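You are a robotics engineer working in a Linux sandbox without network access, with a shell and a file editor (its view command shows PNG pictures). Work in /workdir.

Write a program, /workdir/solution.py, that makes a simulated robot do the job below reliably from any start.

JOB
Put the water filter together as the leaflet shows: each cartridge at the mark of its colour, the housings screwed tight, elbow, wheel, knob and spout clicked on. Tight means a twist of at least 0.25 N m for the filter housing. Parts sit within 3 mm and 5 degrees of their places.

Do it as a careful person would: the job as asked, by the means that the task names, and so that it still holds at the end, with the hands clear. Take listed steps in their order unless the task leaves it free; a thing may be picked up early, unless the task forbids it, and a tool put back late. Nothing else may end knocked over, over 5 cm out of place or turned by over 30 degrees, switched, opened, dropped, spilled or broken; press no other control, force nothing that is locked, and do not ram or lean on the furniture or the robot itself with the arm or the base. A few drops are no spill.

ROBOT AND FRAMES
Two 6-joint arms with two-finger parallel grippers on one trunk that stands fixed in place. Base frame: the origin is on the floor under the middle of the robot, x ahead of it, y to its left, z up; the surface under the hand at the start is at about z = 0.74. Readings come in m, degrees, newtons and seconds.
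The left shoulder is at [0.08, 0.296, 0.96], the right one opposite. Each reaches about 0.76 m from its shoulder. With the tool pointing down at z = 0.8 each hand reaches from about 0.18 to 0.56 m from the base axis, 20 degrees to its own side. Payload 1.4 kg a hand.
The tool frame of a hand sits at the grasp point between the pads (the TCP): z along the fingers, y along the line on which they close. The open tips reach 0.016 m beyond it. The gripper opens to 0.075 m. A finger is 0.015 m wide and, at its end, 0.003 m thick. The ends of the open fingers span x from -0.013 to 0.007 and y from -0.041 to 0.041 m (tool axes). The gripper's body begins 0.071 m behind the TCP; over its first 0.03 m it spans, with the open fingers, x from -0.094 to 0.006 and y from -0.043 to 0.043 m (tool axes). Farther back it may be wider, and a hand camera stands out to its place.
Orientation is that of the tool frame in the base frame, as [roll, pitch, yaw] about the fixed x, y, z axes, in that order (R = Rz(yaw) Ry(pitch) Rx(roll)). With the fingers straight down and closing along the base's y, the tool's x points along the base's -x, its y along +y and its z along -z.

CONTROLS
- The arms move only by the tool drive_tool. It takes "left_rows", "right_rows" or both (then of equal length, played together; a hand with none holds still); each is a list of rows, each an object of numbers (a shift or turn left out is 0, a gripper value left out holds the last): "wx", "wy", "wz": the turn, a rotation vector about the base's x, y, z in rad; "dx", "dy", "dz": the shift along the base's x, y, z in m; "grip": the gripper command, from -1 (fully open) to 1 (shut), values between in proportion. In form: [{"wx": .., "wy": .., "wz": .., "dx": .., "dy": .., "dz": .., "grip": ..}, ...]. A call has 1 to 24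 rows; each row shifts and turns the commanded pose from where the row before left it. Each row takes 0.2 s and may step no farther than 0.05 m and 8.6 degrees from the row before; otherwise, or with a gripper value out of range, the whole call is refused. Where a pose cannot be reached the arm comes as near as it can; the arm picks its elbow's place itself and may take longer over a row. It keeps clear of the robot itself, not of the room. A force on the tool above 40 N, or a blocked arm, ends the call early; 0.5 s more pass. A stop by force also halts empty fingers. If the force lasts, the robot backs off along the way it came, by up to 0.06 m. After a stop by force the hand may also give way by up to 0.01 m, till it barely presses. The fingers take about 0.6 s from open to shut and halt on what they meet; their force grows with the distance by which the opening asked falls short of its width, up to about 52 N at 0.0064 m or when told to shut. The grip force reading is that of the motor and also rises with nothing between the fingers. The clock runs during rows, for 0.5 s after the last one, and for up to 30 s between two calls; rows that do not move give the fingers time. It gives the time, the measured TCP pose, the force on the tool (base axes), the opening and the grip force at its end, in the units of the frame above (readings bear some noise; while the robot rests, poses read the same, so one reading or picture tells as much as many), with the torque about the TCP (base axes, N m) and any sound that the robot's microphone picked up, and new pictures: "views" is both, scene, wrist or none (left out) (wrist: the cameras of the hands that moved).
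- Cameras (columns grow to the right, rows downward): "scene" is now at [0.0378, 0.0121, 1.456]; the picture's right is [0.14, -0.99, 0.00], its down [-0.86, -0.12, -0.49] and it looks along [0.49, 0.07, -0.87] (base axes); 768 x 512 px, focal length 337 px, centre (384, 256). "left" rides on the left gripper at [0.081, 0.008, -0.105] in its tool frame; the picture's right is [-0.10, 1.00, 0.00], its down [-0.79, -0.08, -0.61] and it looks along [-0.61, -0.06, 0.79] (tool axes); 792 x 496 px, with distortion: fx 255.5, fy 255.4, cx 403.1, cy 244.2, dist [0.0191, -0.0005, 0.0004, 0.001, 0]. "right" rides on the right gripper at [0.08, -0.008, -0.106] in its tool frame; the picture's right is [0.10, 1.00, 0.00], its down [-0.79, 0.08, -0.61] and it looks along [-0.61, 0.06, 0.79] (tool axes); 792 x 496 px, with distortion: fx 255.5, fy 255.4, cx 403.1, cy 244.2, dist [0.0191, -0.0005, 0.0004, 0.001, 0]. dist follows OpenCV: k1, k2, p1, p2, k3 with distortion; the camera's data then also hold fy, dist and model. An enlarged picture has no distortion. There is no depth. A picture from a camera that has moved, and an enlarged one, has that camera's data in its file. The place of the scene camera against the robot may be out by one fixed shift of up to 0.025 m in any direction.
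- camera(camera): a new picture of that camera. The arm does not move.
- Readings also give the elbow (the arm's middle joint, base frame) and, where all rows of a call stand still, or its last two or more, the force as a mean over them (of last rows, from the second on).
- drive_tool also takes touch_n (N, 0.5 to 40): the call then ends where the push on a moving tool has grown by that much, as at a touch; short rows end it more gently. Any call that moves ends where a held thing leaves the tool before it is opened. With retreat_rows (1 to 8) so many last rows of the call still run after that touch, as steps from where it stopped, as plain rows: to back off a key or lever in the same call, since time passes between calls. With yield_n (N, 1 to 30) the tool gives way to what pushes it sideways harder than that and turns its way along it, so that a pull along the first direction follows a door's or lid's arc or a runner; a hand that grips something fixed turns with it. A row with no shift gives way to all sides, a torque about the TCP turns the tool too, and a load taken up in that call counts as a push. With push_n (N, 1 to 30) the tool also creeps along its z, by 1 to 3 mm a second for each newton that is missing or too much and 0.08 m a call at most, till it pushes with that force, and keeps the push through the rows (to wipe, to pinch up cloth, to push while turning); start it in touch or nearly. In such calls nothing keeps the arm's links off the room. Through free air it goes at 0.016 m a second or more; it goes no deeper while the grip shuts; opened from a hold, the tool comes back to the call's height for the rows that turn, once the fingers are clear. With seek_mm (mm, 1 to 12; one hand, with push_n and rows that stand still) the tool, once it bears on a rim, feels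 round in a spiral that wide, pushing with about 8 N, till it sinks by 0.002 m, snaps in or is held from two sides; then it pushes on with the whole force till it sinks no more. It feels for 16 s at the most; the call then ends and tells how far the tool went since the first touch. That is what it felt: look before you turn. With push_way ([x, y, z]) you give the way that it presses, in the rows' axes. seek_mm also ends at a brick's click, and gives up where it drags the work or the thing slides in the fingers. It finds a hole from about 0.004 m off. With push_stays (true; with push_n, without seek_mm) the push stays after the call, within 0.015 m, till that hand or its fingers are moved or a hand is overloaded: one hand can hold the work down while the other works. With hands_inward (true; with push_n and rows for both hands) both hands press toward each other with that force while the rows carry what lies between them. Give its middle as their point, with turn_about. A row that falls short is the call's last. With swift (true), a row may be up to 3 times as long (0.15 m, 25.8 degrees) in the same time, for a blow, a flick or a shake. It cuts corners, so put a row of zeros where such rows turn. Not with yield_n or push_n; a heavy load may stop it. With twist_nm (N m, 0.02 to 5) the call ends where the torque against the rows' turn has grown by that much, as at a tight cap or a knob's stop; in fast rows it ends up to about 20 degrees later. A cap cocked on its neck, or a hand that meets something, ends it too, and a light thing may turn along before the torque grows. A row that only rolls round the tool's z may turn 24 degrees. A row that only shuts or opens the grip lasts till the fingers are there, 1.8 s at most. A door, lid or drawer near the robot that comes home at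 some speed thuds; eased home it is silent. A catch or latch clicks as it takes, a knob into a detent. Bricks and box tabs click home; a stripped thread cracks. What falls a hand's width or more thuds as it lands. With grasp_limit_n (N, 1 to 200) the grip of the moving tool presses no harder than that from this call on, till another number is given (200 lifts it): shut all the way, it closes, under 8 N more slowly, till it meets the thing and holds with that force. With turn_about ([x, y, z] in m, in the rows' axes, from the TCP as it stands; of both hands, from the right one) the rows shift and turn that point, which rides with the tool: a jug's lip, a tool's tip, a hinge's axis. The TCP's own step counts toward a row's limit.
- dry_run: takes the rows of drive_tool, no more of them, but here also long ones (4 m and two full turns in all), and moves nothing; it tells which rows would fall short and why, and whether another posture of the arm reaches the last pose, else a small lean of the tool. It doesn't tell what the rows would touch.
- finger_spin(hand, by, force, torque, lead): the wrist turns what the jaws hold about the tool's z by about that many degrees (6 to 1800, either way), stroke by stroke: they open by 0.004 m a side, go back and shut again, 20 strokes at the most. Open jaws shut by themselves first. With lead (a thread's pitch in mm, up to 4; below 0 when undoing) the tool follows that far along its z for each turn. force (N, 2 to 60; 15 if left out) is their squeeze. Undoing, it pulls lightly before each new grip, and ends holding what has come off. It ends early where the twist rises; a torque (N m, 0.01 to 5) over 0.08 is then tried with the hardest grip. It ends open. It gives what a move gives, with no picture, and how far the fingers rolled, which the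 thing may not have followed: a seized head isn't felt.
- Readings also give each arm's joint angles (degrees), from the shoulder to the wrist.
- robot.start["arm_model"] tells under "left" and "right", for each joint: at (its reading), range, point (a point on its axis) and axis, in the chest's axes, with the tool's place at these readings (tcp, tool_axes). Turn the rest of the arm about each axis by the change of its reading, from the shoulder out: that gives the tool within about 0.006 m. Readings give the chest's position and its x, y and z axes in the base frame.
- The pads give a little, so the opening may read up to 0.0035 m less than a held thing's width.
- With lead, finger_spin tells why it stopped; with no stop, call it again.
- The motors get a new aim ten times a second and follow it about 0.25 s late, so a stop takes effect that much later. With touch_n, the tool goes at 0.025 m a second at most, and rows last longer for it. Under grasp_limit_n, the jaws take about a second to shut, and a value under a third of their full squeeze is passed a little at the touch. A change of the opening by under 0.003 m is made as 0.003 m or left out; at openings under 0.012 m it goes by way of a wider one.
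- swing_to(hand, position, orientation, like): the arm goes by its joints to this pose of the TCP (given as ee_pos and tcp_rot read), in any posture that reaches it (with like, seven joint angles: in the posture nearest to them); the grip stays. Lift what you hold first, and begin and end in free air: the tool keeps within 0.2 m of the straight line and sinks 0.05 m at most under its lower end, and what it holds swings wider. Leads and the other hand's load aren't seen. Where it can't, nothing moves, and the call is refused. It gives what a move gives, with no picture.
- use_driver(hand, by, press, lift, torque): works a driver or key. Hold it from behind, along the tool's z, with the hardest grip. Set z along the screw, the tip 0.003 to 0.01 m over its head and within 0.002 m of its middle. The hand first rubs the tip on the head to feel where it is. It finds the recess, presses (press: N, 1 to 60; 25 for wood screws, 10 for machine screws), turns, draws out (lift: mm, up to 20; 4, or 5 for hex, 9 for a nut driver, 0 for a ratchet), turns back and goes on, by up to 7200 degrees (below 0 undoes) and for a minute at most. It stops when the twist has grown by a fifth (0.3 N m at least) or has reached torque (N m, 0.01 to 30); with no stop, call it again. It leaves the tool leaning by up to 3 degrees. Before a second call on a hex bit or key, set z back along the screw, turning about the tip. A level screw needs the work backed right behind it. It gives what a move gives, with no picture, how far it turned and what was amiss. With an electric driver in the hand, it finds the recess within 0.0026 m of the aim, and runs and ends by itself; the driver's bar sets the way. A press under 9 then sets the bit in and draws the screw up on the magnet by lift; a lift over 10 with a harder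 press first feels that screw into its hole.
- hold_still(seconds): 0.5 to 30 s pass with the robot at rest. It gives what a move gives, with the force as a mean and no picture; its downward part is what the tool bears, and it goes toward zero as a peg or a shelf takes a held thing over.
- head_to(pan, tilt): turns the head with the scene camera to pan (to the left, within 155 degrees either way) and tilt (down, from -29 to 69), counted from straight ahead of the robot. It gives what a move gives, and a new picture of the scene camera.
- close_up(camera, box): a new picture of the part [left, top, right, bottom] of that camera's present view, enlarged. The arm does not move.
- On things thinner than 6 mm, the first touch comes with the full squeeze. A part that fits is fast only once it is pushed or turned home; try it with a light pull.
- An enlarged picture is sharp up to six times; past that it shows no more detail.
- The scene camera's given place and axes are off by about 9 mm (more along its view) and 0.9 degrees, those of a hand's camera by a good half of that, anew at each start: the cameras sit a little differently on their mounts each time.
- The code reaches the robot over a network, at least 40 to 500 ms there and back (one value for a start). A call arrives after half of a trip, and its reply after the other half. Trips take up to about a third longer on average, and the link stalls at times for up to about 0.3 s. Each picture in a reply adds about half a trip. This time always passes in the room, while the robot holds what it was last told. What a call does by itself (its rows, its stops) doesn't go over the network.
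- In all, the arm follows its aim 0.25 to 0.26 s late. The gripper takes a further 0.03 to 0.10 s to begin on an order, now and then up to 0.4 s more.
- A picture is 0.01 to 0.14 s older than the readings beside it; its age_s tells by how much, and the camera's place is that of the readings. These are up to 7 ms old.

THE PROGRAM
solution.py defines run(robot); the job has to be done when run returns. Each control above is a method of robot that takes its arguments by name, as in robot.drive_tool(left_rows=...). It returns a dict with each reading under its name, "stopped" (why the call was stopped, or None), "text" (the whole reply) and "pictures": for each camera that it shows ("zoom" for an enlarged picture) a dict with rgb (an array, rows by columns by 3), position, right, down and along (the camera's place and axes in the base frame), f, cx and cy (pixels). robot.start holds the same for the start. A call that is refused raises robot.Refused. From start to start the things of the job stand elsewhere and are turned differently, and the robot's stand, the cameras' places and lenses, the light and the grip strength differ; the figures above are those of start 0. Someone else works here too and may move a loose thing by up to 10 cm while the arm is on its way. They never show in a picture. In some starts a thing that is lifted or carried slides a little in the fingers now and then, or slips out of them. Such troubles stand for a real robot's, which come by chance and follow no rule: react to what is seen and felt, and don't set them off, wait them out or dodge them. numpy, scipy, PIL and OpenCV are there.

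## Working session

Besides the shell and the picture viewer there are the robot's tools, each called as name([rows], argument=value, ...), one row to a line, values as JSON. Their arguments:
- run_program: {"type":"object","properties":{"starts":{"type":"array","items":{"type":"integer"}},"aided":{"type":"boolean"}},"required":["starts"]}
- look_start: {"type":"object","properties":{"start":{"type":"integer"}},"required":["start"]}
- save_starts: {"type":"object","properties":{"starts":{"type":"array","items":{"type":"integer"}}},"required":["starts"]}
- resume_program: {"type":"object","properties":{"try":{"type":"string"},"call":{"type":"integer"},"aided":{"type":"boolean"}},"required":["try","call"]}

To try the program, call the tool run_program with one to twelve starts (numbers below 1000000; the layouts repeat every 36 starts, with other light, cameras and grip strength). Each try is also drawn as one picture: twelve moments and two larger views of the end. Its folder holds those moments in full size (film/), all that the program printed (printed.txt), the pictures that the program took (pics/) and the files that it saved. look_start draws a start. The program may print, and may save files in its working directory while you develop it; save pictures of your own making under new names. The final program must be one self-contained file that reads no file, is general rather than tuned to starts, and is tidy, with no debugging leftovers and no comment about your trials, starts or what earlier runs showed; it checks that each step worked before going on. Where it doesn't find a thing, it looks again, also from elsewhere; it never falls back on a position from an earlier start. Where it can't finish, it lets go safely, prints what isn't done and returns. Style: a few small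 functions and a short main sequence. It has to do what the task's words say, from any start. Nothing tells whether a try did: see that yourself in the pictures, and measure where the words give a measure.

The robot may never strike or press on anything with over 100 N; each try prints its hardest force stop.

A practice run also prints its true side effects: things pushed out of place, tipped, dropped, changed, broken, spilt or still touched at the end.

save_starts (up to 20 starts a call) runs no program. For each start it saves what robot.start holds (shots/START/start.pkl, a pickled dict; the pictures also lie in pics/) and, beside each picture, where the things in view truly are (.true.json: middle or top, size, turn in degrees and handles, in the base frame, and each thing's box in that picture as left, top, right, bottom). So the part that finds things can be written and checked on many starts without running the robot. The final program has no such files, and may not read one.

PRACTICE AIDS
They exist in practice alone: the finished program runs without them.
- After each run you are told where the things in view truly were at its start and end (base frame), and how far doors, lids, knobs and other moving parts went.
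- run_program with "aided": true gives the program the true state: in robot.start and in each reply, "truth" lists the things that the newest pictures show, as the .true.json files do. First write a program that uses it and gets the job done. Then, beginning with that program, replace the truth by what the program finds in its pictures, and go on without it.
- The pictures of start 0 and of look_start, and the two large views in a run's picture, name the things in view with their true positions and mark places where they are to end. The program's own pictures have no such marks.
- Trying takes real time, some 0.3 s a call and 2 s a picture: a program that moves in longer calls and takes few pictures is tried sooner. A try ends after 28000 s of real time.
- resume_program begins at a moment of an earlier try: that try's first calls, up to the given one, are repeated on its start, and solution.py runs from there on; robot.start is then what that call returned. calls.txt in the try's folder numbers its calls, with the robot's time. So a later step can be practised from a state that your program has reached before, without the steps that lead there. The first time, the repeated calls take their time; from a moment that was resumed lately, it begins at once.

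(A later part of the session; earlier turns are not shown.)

```bash
cd /workdir && wc -l src/*.py exp/full.py exp/devhooks.py solution.py && cat src/job.py
```

```text
   186 src/arm.py
   165 src/geom.py
   285 src/job.py
   204 src/parts.py
   215 src/plan.py
   173 src/survey.py
   333 src/vision.py
   213 src/work.py
    37 exp/full.py
   108 exp/devhooks.py
  1919 solution.py
  3838 total


# ---------------------------------------------------------------- getting ready

CLUTTER = Shape(box((150, 900), (-800, 800), (0, 920))), np.eye(4)


def survey(cell):
    """Finds whatever is not known where it is, turning the head till all is found."""
    for pan, tilt in ((0, 53), (22, 50), (-22, 50)):
        missing = [thing for thing in cell.things if thing.local is None]
        if not missing:
            return
        cell.head.turn(pan, tilt)
        view = cell.head.whole()
        if cell.outline is None:
            cell.outline = table_top(view)
        for thing in missing:
            cell.find(thing, cell.head, view)
            if thing is cell.base and thing.local is not None and not cell.head.level_known:
                thing.put(cell.head.level(thing.X))
                view = cell.head.whole()
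                cell.outline = table_top(view)


def calibrate(arm):
    """Learns where the fingers are in the hand's camera, and where that camera truly is as the arm moves."""
    cell, T = arm.cell, arm.tool()
    view = arm.zoom(apply(T, lattice((-0.03, 0.005), (-0.055, 0.055), (-0.03, 0.016))), 0.015)
    view = View(view.picture, inv(T) @ view.T)
    fit = Fit(finger_shape(arm.width / MM), np.eye(4), [view], np.zeros(3), doubt(5, 0.4))
    if fit.share > 0.6:
        arm.sight(fit, np.eye(4), view.T, doubt(0.2, 1), True)
    marks = apply(cell.base.X, lattice((-0.17, -0.1, -0.015, 0.07, 0.16), (-0.04, 0.03), DECK * MM))
    stops = lookouts(arm, marks, 8, np.random.default_rng(0))
    for i in range(len(stops)):
        travel(arm, arm.tool(stops.pop(0 if i == 0 else norm(stops - arm.q).argmin())))
        view = arm.zoom(marks, 0.04)
        known = len(arm.sightings)
        spread = doubt(*[(14, 3), (10, 2.5), (7, 1.5), (5, 1)][min(max(known - 1, 0), 3)])
        fit = Fit(BASE.shape, cell.base.X, [view.behind(cell.bodies(cell.base))], view.eye + 0.12 * view.T[:3, 2], spread)
        if fit.share > 0.6:
            arm.sight(fit, cell.base.X, view.T, doubt(0.4, 0.1))
    park(arm)


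def read_marks(cell):
    """Puts the cartridges in the order of the marks of their colours."""
    marks = np.array([lattice((x - 8, x, x + 8), -46, DECK) for x in NECKS]) * MM
    view = cell.head.zoom(apply(cell.base.X, marks.reshape(-1, 3)), 0.04)
    mark, deck = [np.median(sample(view.log, view.pixels(apply(cell.base.X, marks + (x, 0, 0)))), 1) for x in (0, 0.035)]
    tint = (mark - deck) @ TINT + WHITE
    say('marks', tint.round(2).tolist())
    cell.cartridges = min(itertools.permutations(cell.cartridges), key=lambda order: norm(tint - [c.kind.colour for c in order]).sum())


def get_ready(cell):
    for arm in cell.arms:
        park(arm, CLUTTER)
    survey(cell)
    if cell.base.local is None:
        raise Setback("the base is nowhere to be seen")
    read_marks(cell)
    for arm in cell.arms:
        calibrate(arm)


def back_off(arm):
    """Lifts a hand clear of its work, with what it still holds."""
    if arm.held is not None and not grips_it(arm, arm.way):
        arm.held.forget()
        arm.held = None
    if arm.held is not None and arm.held.fast:
        let_go(arm, arm.cell.base)
    if arm.held is None and arm.squeeze > 5:
        arm.jaws(arm.width + 0.012)
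    for _ in range(5):
        T = raised(arm.tool(), 0.025)
        if clearance(arm, arm.q[None], arm.width, obstacles(arm), load_of(arm))[0] > 0.025 or margin(arm.joints(T)) < 0:
            break
        arm.glide(T)


def recover(cell):
    """After a setback: backs off, and makes sure anew of where everything is."""
    for arm in cell.arms:
        back_off(arm)
        park(arm, CLUTTER)
    cell.head.turn(0, 53)
    for thing in cell.things:
        if thing.local is not None and not thing.fast and not isinstance(thing.carrier, Arm) and cell.base.local is not None:
            fit = cell.fit(thing, thing.X, [close_view(cell.head, thing)], doubt((3, 3, 1.5), (0.5, 0.5, 3)))
            if merit(fit) > 0.5:
                thing.put(fit.X, thing.carrier)
            elif thing.carrier is None or fit.count > 60:
                thing.forget()
    survey(cell)


# ---------------------------------------------------------------- the leaflet's steps

PITCH, TIGHT = 3 * MM, 0.5


def inspect(arm, ring, seat):
    """Sees how a ring has landed round its neck: flat, on the rim, or hanging from it."""
    base, ring.local = arm.cell.base, raised(seat, 0.008)
    look_at_base(arm, seat, doubt(1.5, 0.4))
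    view = close_view(arm, ring)
    guesses = [seat, raised(seat, 0.016), *seat @ pose(rz(circle(6))) @ shift(0, 0, 9) @ pose(rx(14 * DEG))]
    fit = max((arm.cell.fit(ring, base.X @ X, [view], doubt(2, 4)) for X in guesses), key=merit)
    report(fit, 'inspect')
    if fit.share < 0.5:
        raise Setback("the ring is not round its neck")
    ring.put(fit.X, base)
    state(arm, ring, seat, 'inspected')
    ring.fast = (ring.local - seat)[2, 3] < 3 * MM and ring.local[2, 2] > math.cos(4.5 * DEG)


def push_down(ring, seat):
    """Pushes a ring down its neck with two fingertips, one of them on its high side; gives the arm."""
    ring.local = seat @ pose(rz(bearing(ring.local[:3, 2]) + math.pi / 2))
    arm, way = best_hold(ring, PRESSES[RING], spin=False)
    say('push down', arm.name, desc(ring.X @ way.T))
    park(arm.cell.other(arm))
    travel(arm, raised(ring.X @ way.T, 0.045))
    arm.jaws(way.opening)
    look_at_base(arm, seat, doubt(3, 0.7))
    T = ring.X @ way.T
    arm.settle(raised(T, 0.02), way.pad, upright=0.3)
    snap(arm, ring.middle, 'push', 0.05)
    arm.glide(raised(T, -0.002), 0.1, free=False, touch_n=10)
    say('pushed', (arm.tool() - T)[:3, 3] / MM, arm.force)
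    snap(arm, ring.middle, 'pushed', 0.05)
    arm.glide(raised(T, 0.025))
    arm.glide(above(T, 0.09))
    return arm


def lay(ring, seat):
    """Lets a ring drop over its neck from just above it, and pushes it down if it hangs."""
    if ring.carrier is not ring.cell.base:
        arm, over = fetch(ring, raised(seat, 0.02), 0.004)
        line_up(arm, over, 0)
        let_go(arm, ring.cell.base)
        inspect(arm, ring, seat)
    for _ in range(3):
        if not ring.fast:
            inspect(push_down(ring, seat), ring, seat)
    if not ring.fast:
        raise Setback("the ring hangs on its neck")
    ring.local = seat


def stand(housing, seat):
    """Lowers a housing over its cartridge till it rests on the thread."""
    arm, resting = fetch(housing, raised(seat, 0.0125), 0.08)
    line_up(arm, resting, 0.084)
    if arm.glide(holding_at(arm, arm.cell.base.X @ resting, 0.02), touch_n=15):
        raise Setback("the housing has met something on its way down")
    line_up(arm, resting, 0.01)
    height = descend(arm, arm.cell.base.X @ resting, 0.01, 4)
    bear_down(arm, holding_at(arm, arm.cell.base.X @ resting, height), 1)
    let_go(arm, arm.cell.base)


def turn_down(arm, housing, way, angle, pace):
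    """One stroke at a housing's cap; gives whether it has ended tight."""
    def turned():
        return bearing((inv(housing.X) @ arm.tool() @ inv(way.T))[:3, 0])

    shut(arm, housing, way)
    resists = wind(arm, housing, way, 0, angle, pace, 3, twist_nm=0.3)
    say('   turned %.0f' % (turned() / DEG), 'torque %.2f' % twist(arm, housing), resists, step_between(housing.X @ pose(rz(turned())) @ way.T, arm.tool(), apply(arm.tool(), way.pad)) / np.repeat((MM, DEG), 3), arm.force, arm.torque)
    at = turned()
    for _ in range(8 if resists else 0):
        if twist(arm, housing) < TIGHT and at > angle - 8 * DEG:
            wind(arm, housing, way, at, at - 2.5 * DEG, 0.3, 3)
            at -= 2.5 * DEG
            say('   step %.1f %.1f' % (at / DEG, turned() / DEG), 'torque %.2f' % twist(arm, housing), arm.force, arm.torque)
    tight = twist(arm, housing) >= TIGHT
    arm.press(arm.tool(), way.pad, np.zeros(3))
    arm.jaws(way.opening)
    wind(arm, housing, way, turned(), 0, 1)
    return tight


def screw(housing, seat):
    """Stands a housing on its neck and turns it by its cap, stroke by stroke, till it is tight."""
    if housing.carrier is not housing.cell.base:
        stand(housing, seat)
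    housing.local = raised(seat, (housing.local - seat)[2, 3])
    arm, way, angle = stroke(housing, HANDLES[HOUSING], -120 * DEG)
    say('stroke', arm.name, desc(housing.X @ way.T), angle / DEG)
    approach(arm, housing, way)
    for count in range(int(-6 * 360 * DEG / angle)):
        if count % 3 == 0 or housing.fast:
            height = measure(arm, housing, seat, doubt((0.7, 0.7, 2), 1))[2]
        housing.local = raised(seat, max(height, 4 * MM))
        if housing.fast:
            break
        arm.settle(housing.X @ way.T, way.pad, 2 * MM, 2)
        housing.fast = turn_down(arm, housing, way, angle, 1 if height > 6.5 * MM else 0.5)
        height += PITCH * angle / (2 * math.pi)
    withdraw(arm, way)
    housing.fast = housing.fast and height < 6.5 * MM
    if not housing.fast:
        raise Setback("the housing is not screwed down")


def swivel(spout, seat):
    """Turns the spout, loose in its socket, till it points the right way."""
    for _ in range(6):
        angles, yaw = swivels(spout, seat), bearing((inv(seat) @ spout.local)[:3, 0])
        yaw += 2 * math.pi * np.round((angles[(np.abs(wrap(angles - yaw)) + 0.01 * np.abs(angles)).argmin()] - yaw) / (2 * math.pi))
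        spout.local = seat @ pose(rz(yaw))
        if abs(yaw) < 12 * DEG:
            return
        arm, way, angle = stroke(spout, HANDLES[SPOUT], -yaw)
        say('swivel', yaw / DEG, arm.name, desc(spout.X @ way.T), way.at / MM, angle / DEG)
        approach(arm, spout, way)
        shut(arm, spout, way)
        wind(arm, spout, way, 0, angle, 0.5)
        spout.local = spout.local @ pose(rz(angle))
        withdraw(arm, way)
        measure(arm, spout, seat, doubt(1, (2, 2, 6)))
    raise Setback("the spout does not turn")


def take_again(thing, seat):
    """Grips a part that stands loosely on its seat so that it can be pressed, and sets it straight; gives the arm."""
    if thing.kind is SPOUT:
        swivel(thing, seat)
    arm, way = best_hold(thing, PRESSES.get(thing.kind, thing.kind.grips))
    say('press grip', arm.name, desc(thing.X @ way.T))
    take(arm, thing, way)
    look_at_base(arm, seat, doubt(1.5, 0.4))
    look_in_hand(arm)
    arm.glide(holding_at(arm, arm.cell.base.X @ as_turned(thing, seat)), free=False)
    return arm


def as_turned(thing, seat):
    """A seat, turned as the thing is if that is round."""
    return seat @ pose(rz(thing.kind.round * bearing((inv(thing.cell.base.X @ seat) @ thing.X)[:3, 0])))


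def plug(thing, seat, depth):
    """Puts a part on its pin or in its socket and presses it home."""
    base, clicks = thing.cell.base, thing.kind not in CARTRIDGES
    if thing.carrier is not base:
        arm, turned = fetch(thing, seat, depth)
        insert(arm, turned, depth)
        if norm(turned - as_turned(thing, seat)).max() > 0.2 or arm.way not in PRESSES.get(thing.kind, [arm.way]):
            let_go(arm, base)
    if thing.carrier is base:
        arm = take_again(thing, seat)
    seat = as_turned(thing, seat)
    push_home(arm, seat, (10, 14, 17, 20, 23, 26, 29) if clicks else (14,))
    let_go(arm, base)
    listen(arm, thing)
    if clicks and not thing.fast:
        raise Setback(f"the {thing.kind.name} has not clicked")
    thing.local = seat
    off = measure(arm, thing, seat, doubt((1, 1, 3), (1.5, 1.5, 3)))
    if norm(off[:2]) > 3 * MM or off[2] > 2.5 * MM or norm(off[3:5 if thing.kind.round else 6]) > 4.5 * DEG:
        raise Setback(f"the {thing.kind.name} does not sit right")
    thing.local, thing.fast = seat, True


def steps(cell):
    """The steps in the leaflet's order: what is done, with which part, and that part's seat on the base."""
    def leftwards(X):
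        return X[1, 3]

    necks = [shift(x, 0, DECK) for x in NECKS]
    order = sorted(range(3), key=lambda i: leftwards(cell.base.X @ necks[i]))
    rings, housings = [sorted(things, key=lambda thing: 0 if thing.local is None else leftwards(thing.X)) for things in (cell.rings, cell.housings)]
    return [*[(lay, ring, necks[i]) for ring, i in zip(rings, order)],
            *[(partial(plug, depth=0.024), cell.cartridges[i], necks[i]) for i in order],
            *[(screw, housing, necks[i]) for housing, i in zip(housings[::-1], order[::-1])],
            (partial(plug, depth=0.014), cell.elbow, shift(-170, 28, DECK) @ pose(rz(math.pi))),
            (partial(plug, depth=0.008), cell.wheel, shift(-170, -28, DECK)),
            (partial(plug, depth=0.012), cell.knob, shift(160, -28, DECK)),
            (partial(plug, depth=0.022), cell.spout, shift(160, 30, DECK) @ pose(rz(-math.pi / 2)))]
```

```bash
cd /workdir && cat src/work.py exp/full.py exp/devhooks.py mk.sh
```

```text
# ---------------------------------------------------------------- handling


def close_view(eye, thing):
    return eye.zoom(apply(thing.X, thing.kind.corners), 0.02, 0.2 * MM)


def look(arm, thing, spread):
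    """Refines a thing's pose with the hand's camera."""
    fit = arm.cell.fit(thing, thing.X, [close_view(arm, thing)], spread)
    if fit.share < 0.5:
        raise Setback(f"the {thing.kind.name} is not where it was")
    thing.put(fit.X, thing.carrier)


def look_in_hand(arm):
    """Refines the pose of what the hand holds; gives how far it has slid."""
    thing, T = arm.held, arm.tool()
    X, view, pad = thing.X, close_view(arm, thing), apply(T, arm.way.pad)
    firm = arm.cell.fit(thing, X, [view], doubt((1.5, 0.7, 1.5), (1.5, 2.5, 1.5), T[:3, :3]), pad)
    loose = arm.cell.fit(thing, X, [view], doubt((6, 1, 6), (2, 12, 2), T[:3, :3]), pad)
    fit = loose if loose.share > firm.share + 0.08 else firm
    if fit.share < 0.45:
        raise Setback(f"the {thing.kind.name} has shifted in the fingers")
    thing.put(fit.X, arm)
    return norm(apply(fit.X - X, thing.kind.corners)).max()


def look_at_base(arm, seat, spread):
    """Refines the base's pose round a seat with the hand's camera, or with the head's if that sees too little."""
    base = arm.cell.base
    patch = seat[:3, 3] * (1, 1, 0) + lattice((-0.05, 0.05), (-0.04, 0.04), DECK * MM)
    for eye, points, spread in ((arm, patch, spread), (arm.cell.head, BASE.corners, doubt((2, 2, 0.5), (0.2, 0.2, 0.5)))):
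        fit = arm.cell.fit(base, base.X, [eye.zoom(apply(base.X, points), 0.02)], spread, apply(base.X, seat[:3, 3]))
        if fit.count >= 60 and fit.share > 0.6:
            return base.put(fit.X)
    if fit.count >= 60:
        raise Setback("the base is not where it was")


def approach(arm, thing, way):
    """Brings the open fingers round a thing."""
    park(arm.cell.other(arm))
    travel(arm, above(thing.X @ way.T))
    arm.jaws(way.opening)
    look(arm, thing, doubt((5, 5, 1.2), (0.7, 0.7, 5)))
    arm.glide(above(thing.X @ way.T, 0.03))
    look(arm, thing, doubt((1.5, 1.5, 1), (0.5, 0.5, 2)))
    arm.glide(thing.X @ way.T, 0.15)
    arm.settle(thing.X @ way.T, way.pad, 1.2 * MM, 3)


def grips_it(arm, way):
    return max(way.width - 4.5 * MM, 0.8 * MM) < arm.width < way.width + 3 * MM


def shut(arm, thing, way):
    arm.jaws(0)
    say('gripped', thing.kind.name, arm.width / MM, 'err', apply(inv(thing.X @ way.T) @ arm.tool(), way.pad) / MM - way.pad / MM)
    if not grips_it(arm, way):
        arm.jaws(way.opening)
        raise Setback(f"the fingers missed the {thing.kind.name}")


def take(arm, thing, way):
    """Grips a thing, which the fingers centre between them."""
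    approach(arm, thing, way)
    shut(arm, thing, way)
    thing.put(thing.X, arm)
    thing.local = pose(p=(0, -apply(thing.local, way.at)[1], 0)) @ thing.local
    arm.held, arm.way, arm.heard = thing, way, ""


def pick(thing, arm, way, T):
    thing.put(T @ inv(way.T))
    take(arm, thing, way)
    T = arm.tool()
    for height in (0.008, 0.02, 0.05):
        arm.glide(raised(T, height), 0.2)
    if not grips_it(arm, way):
        raise Setback(f"the {thing.kind.name} has slipped from the fingers")


def let_go(arm, carrier=None):
    arm.held.put(arm.held.X, carrier)
    arm.held = None
    withdraw(arm, arm.way)


def withdraw(arm, way):
    arm.jaws(np.clip(way.width + SLACK, 0.013, way.opening))
    arm.glide(above(arm.tool(), 0.07), 0.2)


def holding_at(arm, X, height=0.0):
    """The tool's pose with which the held thing is so high over pose X."""
    return raised(X, height) @ inv(arm.held.local)


def descend(arm, X, start, load):
    """Lowers the held thing towards pose X till something bears the load; gives how high over X it then is."""
    borne = []
    for height in np.arange(start - 3 * MM, -0.01, -3 * MM):
        arm.glide(holding_at(arm, X, height), 0.1, free=False)
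        borne.append(arm.force[2])
        say('   down %.0f' % (height / MM), (arm.held.X - X)[:3, 3] / MM, arm.force)
        if borne[-1] - borne[0] > load:
            break
    return (arm.held.X - X)[2, 3]


def bear_down(arm, T, force):
    """Presses the held thing down at tool pose T, with as little push aside as the weakest joint allows."""
    foot, forces = arm.held.local[:3, 3], force * lattice(*[np.linspace(-0.5, 0.5, 11)] * 2, -1)
    lag = np.abs(torques(arm.name, arm.joints(T), forces[:, None], foot) / STIFFNESS).max(1)
    arm.press(T, foot, forces[(norm(forces[:, :2]) + 5 * (lag / DEG - 8.5).clip(0)).argmin()])


def set_down(arm, X):
    """Puts the held thing on the table at pose X."""
    thing = arm.held
    travel(arm, holding_at(arm, X, 0.03))
    look_in_hand(arm)
    arm.glide(holding_at(arm, X, 0.01), 0.2)
    height = descend(arm, X, 0.01, 2.5)
    bear_down(arm, holding_at(arm, X, height), 0.5)
    let_go(arm)
    thing.put(pose(X[:3, :3], np.r_[thing.X[:2, 3], X[2, 3]]))
    look(arm, thing, doubt((2, 2, 1.2), (0.7, 0.7, 4)))


def fetch(thing, seat, depth):
    """Brings a thing over its seat; gives the arm, and the seat turned as the thing is."""
    plan = Plan(thing, seat, depth + 0.012)
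    for _ in range(7):
        if not isinstance(thing.carrier, Arm):
            choice = plan.take()
            say('take', thing.kind.name, choice[0].name, desc(choice[2]), choice[1].at / MM)
            pick(thing, *choice)
        arm = thing.carrier
        final, X = plan.bring(arm)
        say('bring', final, desc(holding_at(arm, X)), X[:3, 3])
        if not final:
            set_down(arm, X)
            continue
        turned = inv(thing.cell.base.X) @ X
        travel(arm, holding_at(arm, X, depth + 0.025))
        look_at_base(arm, seat, doubt(3, 0.7))
        if look_in_hand(arm) < 4 * MM:
            return arm, pose(rz(bearing(turned[:3, 0])), seat[:3, 3])
    raise Setback(f"the {thing.kind.name} could not be brought to its place")


def line_up(arm, seat, height):
    """Brings the held thing to a height over its seat, by what the hand's camera shows of both."""
    base = arm.cell.base
    arm.glide(holding_at(arm, base.X @ seat, height + 2 * MM))
    look_at_base(arm, seat, doubt(1.5, 0.4))
    look_in_hand(arm)
    arm.settle(holding_at(arm, base.X @ seat, height), arm.held.local[:3, 3], upright=0.3)
    state(arm, arm.held, seat, 'lined up')


def insert(arm, seat, depth):
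    """Lowers the held thing onto its seat, trying a little to each side if it lands on the rim."""
    base = arm.cell.base
    for aside in (np.zeros(3), *rz(circle(5))[..., 0] * 1.6):
        line_up(arm, shift(*aside) @ seat, depth + 4 * MM)
        height = descend(arm, base.X @ shift(*aside) @ seat, depth + 4 * MM, 2 + 330 * depth)
        bear_down(arm, holding_at(arm, base.X @ seat, height), 1)
        if height < depth / 2:
            return
    raise Setback(f"the {arm.held.kind.name} does not go on")


def push_home(arm, seat, forces):
    """Presses the held thing onto its seat harder and harder, till it clicks."""
    thing, T = arm.held, holding_at(arm, arm.cell.base.X @ seat)
    for force in forces:
        bear_down(arm, T, force)
        state(arm, arm.held, seat, 'press %d' % force)
        listen(arm, thing)
        if thing.fast:
            break
    bear_down(arm, T, 1)
    state(arm, arm.held, seat, 'relaxed')


def listen(arm, thing):
    """Notes whether a thing has last clicked on or popped off."""
    on, off, arm.heard = arm.heard.rfind("snap"), arm.heard.rfind("pop"), ""
    thing.fast = thing.fast if on == off else on > off


def measure(arm, thing, seat, spread):
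    """How far a thing on the base is from its seat, as a shift and a turn in the base's axes."""
    look_at_base(arm, seat, doubt(1.5, 0.4))
    look(arm, thing, spread)
    state(arm, thing, seat, 'measured')
    return step_between(seat, thing.local, seat[:3, 3])


def wind(arm, thing, way, start, end, pace, down=0.0, **options):
    """Turns the hand about the axis of a thing on its seat, pressing down."""
    q = arm.joints(thing.X @ pose(rz(np.linspace(start, end, 16))) @ way.T)
    return arm.follow(q + torques(arm.name, q, -down * UP, way.pad) / STIFFNESS, pace, free=not down, **options)


def twist(arm, thing):
    """The torque with which a thing resists being turned clockwise."""
    return (arm.torque + np.cross((arm.tool() - thing.X)[:3, 3], arm.force))[2]


def persist(cell, step, *args):
    for attempt in range(3):
        try:
            if attempt:
                recover(cell)
            if args[0].local is None:
                raise Setback(f"the {args[0].kind.name} is nowhere to be seen")
            return step(*args)
        except Setback as trouble:
            say('SETBACK', trouble, traceback.format_exc().count('\n') and [f.name for f in traceback.extract_tb(trouble.__traceback__)])
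            print('setback at', len(LOG), trouble)
            for arm in cell.arms: snap_whole(arm)
    raise Setback('gave up')


def run(robot):
    cell, todo, first = resume(robot)
    if cell is None:
        cell = Cell(robot)
        DEV['draw'] = False
        get_ready(cell)
        DEV['draw'] = True
        todo = [(i, cell.things.index(s[1])) for i, s in enumerate(steps(cell))]
    plan = steps(cell)
    for i, j in todo[first:]:
        checkpoint(cell, todo, i)
        say('=== STEP', i, cell.things[j].kind.name)
        try:
            persist(cell, plan[i][0], cell.things[j], plan[i][2])
        except Setback as e:
            print('step', i, 'failed')
            if any(a.held for a in cell.arms): break
    for arm in cell.arms:
        park(arm)
    snap(cell.head, apply(cell.base.X, lattice((-.2, .2), (-.06, .06), (0, .2))), 'end')


# ---- dev hooks
import sys, time, pickle, traceback
np.set_printoptions(precision=2, suppress=True, linewidth=220)
LOG, FITS, DEV = [], [], dict(n=0, draw=True, t=0.0, truth={})
_log = open('log.txt', 'w')
def say(*a):
    print('[%d %.0fs]' % (len(LOG), DEV['t']), *a, file=_log, flush=True)
def desc(T):
    h = np.cross(T[:3, 1], UP)
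    return 'h%.0f l%.0f' % (bearing(h) / DEG, math.atan2(T[:3, 2] @ unit(h), -T[2, 2]) / DEG)
def state(arm, thing, seat, tag=''):
    X = inv(thing.cell.base.X) @ thing.X
    say(tag, 'off', (X - seat)[:3, 3] / MM, 'tilt', rotvec(X[:3, :3] @ seat[:3, :3].T) / DEG, 'F', arm.force, 'M', arm.torque, 'w %.1f' % (arm.width / MM))
def snap(eye, points, name, border=0.03):
    v = eye.zoom(np.atleast_2d(points), border, 0.1 * MM); cv2.imwrite('f%04d_%s.jpg' % (len(LOG), name), v.rgb[:, :, ::-1]); return v
def snap_whole(eye):
    cv2.imwrite('f%04d_whole_%s.jpg' % (len(LOG), eye.name), eye.whole().rgb[:, :, ::-1])
def checkpoint(cell, todo, i):
    meta = lambda p: {**p, 'rgb': p['rgb'].shape}
    owner = lambda t: None if t.carrier is None else 'base'
    st = dict(things=[(t.local, owner(t)) for t in cell.things], fast=[t.fast for t in cell.things], todo=todo, i=i, outline=cell.outline, order=[cell.things.index(c) for c in cell.cartridges],
              arms=[(a.errors, a.sightings, a.aim, a.mount, meta(a.picture)) for a in cell.arms], head=(cell.head.mount, meta(cell.head.picture)), n=len(LOG), t=DEV['t'])
    pickle.dump(st, open('ck%02d.pkl' % i, 'wb')); say('checkpoint', i, 'call', len(LOG))
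def resume(robot):
    if not robot.start['time_s']: return None, None, 0
    st = pickle.load(open('/workdir/resume.pkl', 'rb')); assert abs(st['t'] - robot.start['time_s']) < 0.5, (st['t'], robot.start['time_s'])
    full = lambda p: {**p, 'rgb': np.zeros(p['rgb'], np.uint8)}
    robot.start = dict(robot.start, pictures=dict(left=full(st['arms'][0][4]), right=full(st['arms'][1][4]), scene=full(st['head'][1])))
    cell = Cell(robot); cell.outline = st['outline']; cell.head.mount, cell.head.level_known = st['head'][0], True
    for a, x in zip(cell.arms, st['arms']): a.errors, a.sightings, a.aim, a.mount = x[:4]
    for t, (local, owner) in zip(cell.things, st['things']): t.local, t.carrier = local, cell.base if owner else None
    for t, f in zip(cell.things, st['fast']): t.fast = f
    cell.cartridges = [cell.things[k] for k in st['order']]; LOG.extend([None] * st['n']); DEV['t'] = st['t']
    return cell, st['todo'], st['i']
def start_no():
    import os, re
    say(os.getcwd()); return int(re.findall(r'\d+', os.getcwd())[-1])
def ready(robot, arms=(0, 1)):
    cell = Cell(robot); d = DEV['draw']; DEV['draw'] = False
    for arm in cell.arms: park(arm, (Shape(box((150, 900), (-800, 800), (0, 920))), np.eye(4)))
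    survey(cell)
    for i in arms: calibrate(cell.arms[i]); park(cell.arms[i])
    dumpcell('ready.pkl'); DEV['draw'] = d; return cell
class Recorder:
    def __init__(s, r):
        s._r, s.start, s.Refused = r, r.start, r.Refused; s._truth(r.start)
    def _truth(s, r):
        t = r.get('truth')
        if t:
            DEV['truth'] = t
    def __getattr__(s, name):
        def call(**k):
            r = getattr(s._r, name)(**k)
            LOG.append((name, k, {a: b for a, b in r.items() if a != 'pictures'}))
            DEV['t'] = r.get('time_s') or DEV['t']; s._truth(r)
            extra = [k for k in r if not k.startswith(('left', 'right', 'chest', 'head')) and k not in ('stops so far', 'stopped', 'text', 'time_s', 'pictures', 'truth')]
            if name not in ('camera','close_up','head_to') and (r.get('stopped') or extra): say('  !!', name, r.get('stopped'), {k: r[k] for k in extra if not k.startswith('stopped')})
            return r
        return call
def overlay(view, shape, X, name):
    im = view.rgb[:, :, ::-1].copy()
    t = Trace(view, shape, X, X[:3, 3], gap=5); o, c = t.match(2)
    for uv, oo, cc in zip(t.uv, o, c):
        cv2.circle(im, tuple((uv * 8).round().astype(int)), 8, (0, 255, 0) if abs(oo) < 1.3 and cc > .3 else (0, 0, 255), -1, cv2.LINE_AA, 3)
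    cv2.putText(im, name, (5, 20), 0, .7, (0, 255, 255), 2)
    cv2.imwrite('f%04d_%s.jpg' % (len(LOG), name.split()[0]), im)
_Fit = Fit.__init__
def _fit(self, shape, guess, views, pivot, spread, rough=True):
    _Fit(self, shape, guess, views, pivot, spread, rough)
    self.shape, self.views, self.guess = shape, views, guess
Fit.__init__ = _fit
def report(fit, name):
    if fit is None: return say(name, 'no fit')
    s = step_between(fit.guess, fit.X, fit.pivot)
    say('  fit', name, 'share %.2f n %d' % (fit.share, fit.count), 'at', fit.X[:3, 3] / MM, 'step', s[:3] / MM, s[3:] / DEG, 'sd', np.sqrt(np.diag(fit.covariance))[:3] / MM)
    if DEV.get('keep'): FITS.append((name, [(v.picture, v.T) for v in fit.views], fit.X, fit.share))
    if DEV['draw']: overlay(fit.views[0], fit.shape, fit.X, '%s %.2f' % (name.replace(' ', '_'), fit.share))
_find = Cell.find
def _find2(self, thing, eye, view):
    t = time.process_time(); fit = _find(self, thing, eye, view); report(fit, 'find ' + thing.kind.name); return fit
Cell.find = _find2
_sight = Arm.sight
def _sight2(self, fit, *a, **k):
    _sight(self, fit, *a, **k); report(fit, 'sight ' + self.name)
Arm.sight = _sight2
_cfit = Cell.fit
def _cfit2(self, thing, *a, **k):
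    fit = _cfit(self, thing, *a, **k)
    if sys._getframe(1).f_code.co_name not in ('<genexpr>', '<listcomp>', 'find'): report(fit, sys._getframe(1).f_code.co_name + ' ' + thing.kind.name)
    return fit
Cell.fit = _cfit2
_cinit = Cell.__init__
def _cinit2(self, robot):
    _cinit(self, robot); DEV['cell'] = self
Cell.__init__ = _cinit2
def dumpcell(name='cell.pkl'):
    c = DEV['cell']
    pickle.dump(([(t.kind.name, None if t.local is None else t.X) for t in c.things], [(a.errors, a.q, a.width, a.mount) for a in c.arms], c.outline), open(name, 'wb'))
_run = run
def run(robot):
    try: _run(Recorder(robot))
    except Exception:
        say(traceback.format_exc()); print(traceback.format_exc()[-600:])
    if 'cell' in DEV: dumpcell()
    if FITS: pickle.dump(FITS, open('fits.pkl', 'wb'))
    pickle.dump(LOG, open('log.pkl', 'wb')); say('cpu', time.process_time())
#!/bin/bash
# mk.sh [exp file]: dev build
cd /workdir; cat src/{geom,vision,parts,arm,survey,plan,work,job}.py $1 exp/devhooks.py > solution.py; python -m py_compile solution.py; python tmp/names.py solution.py; date
```

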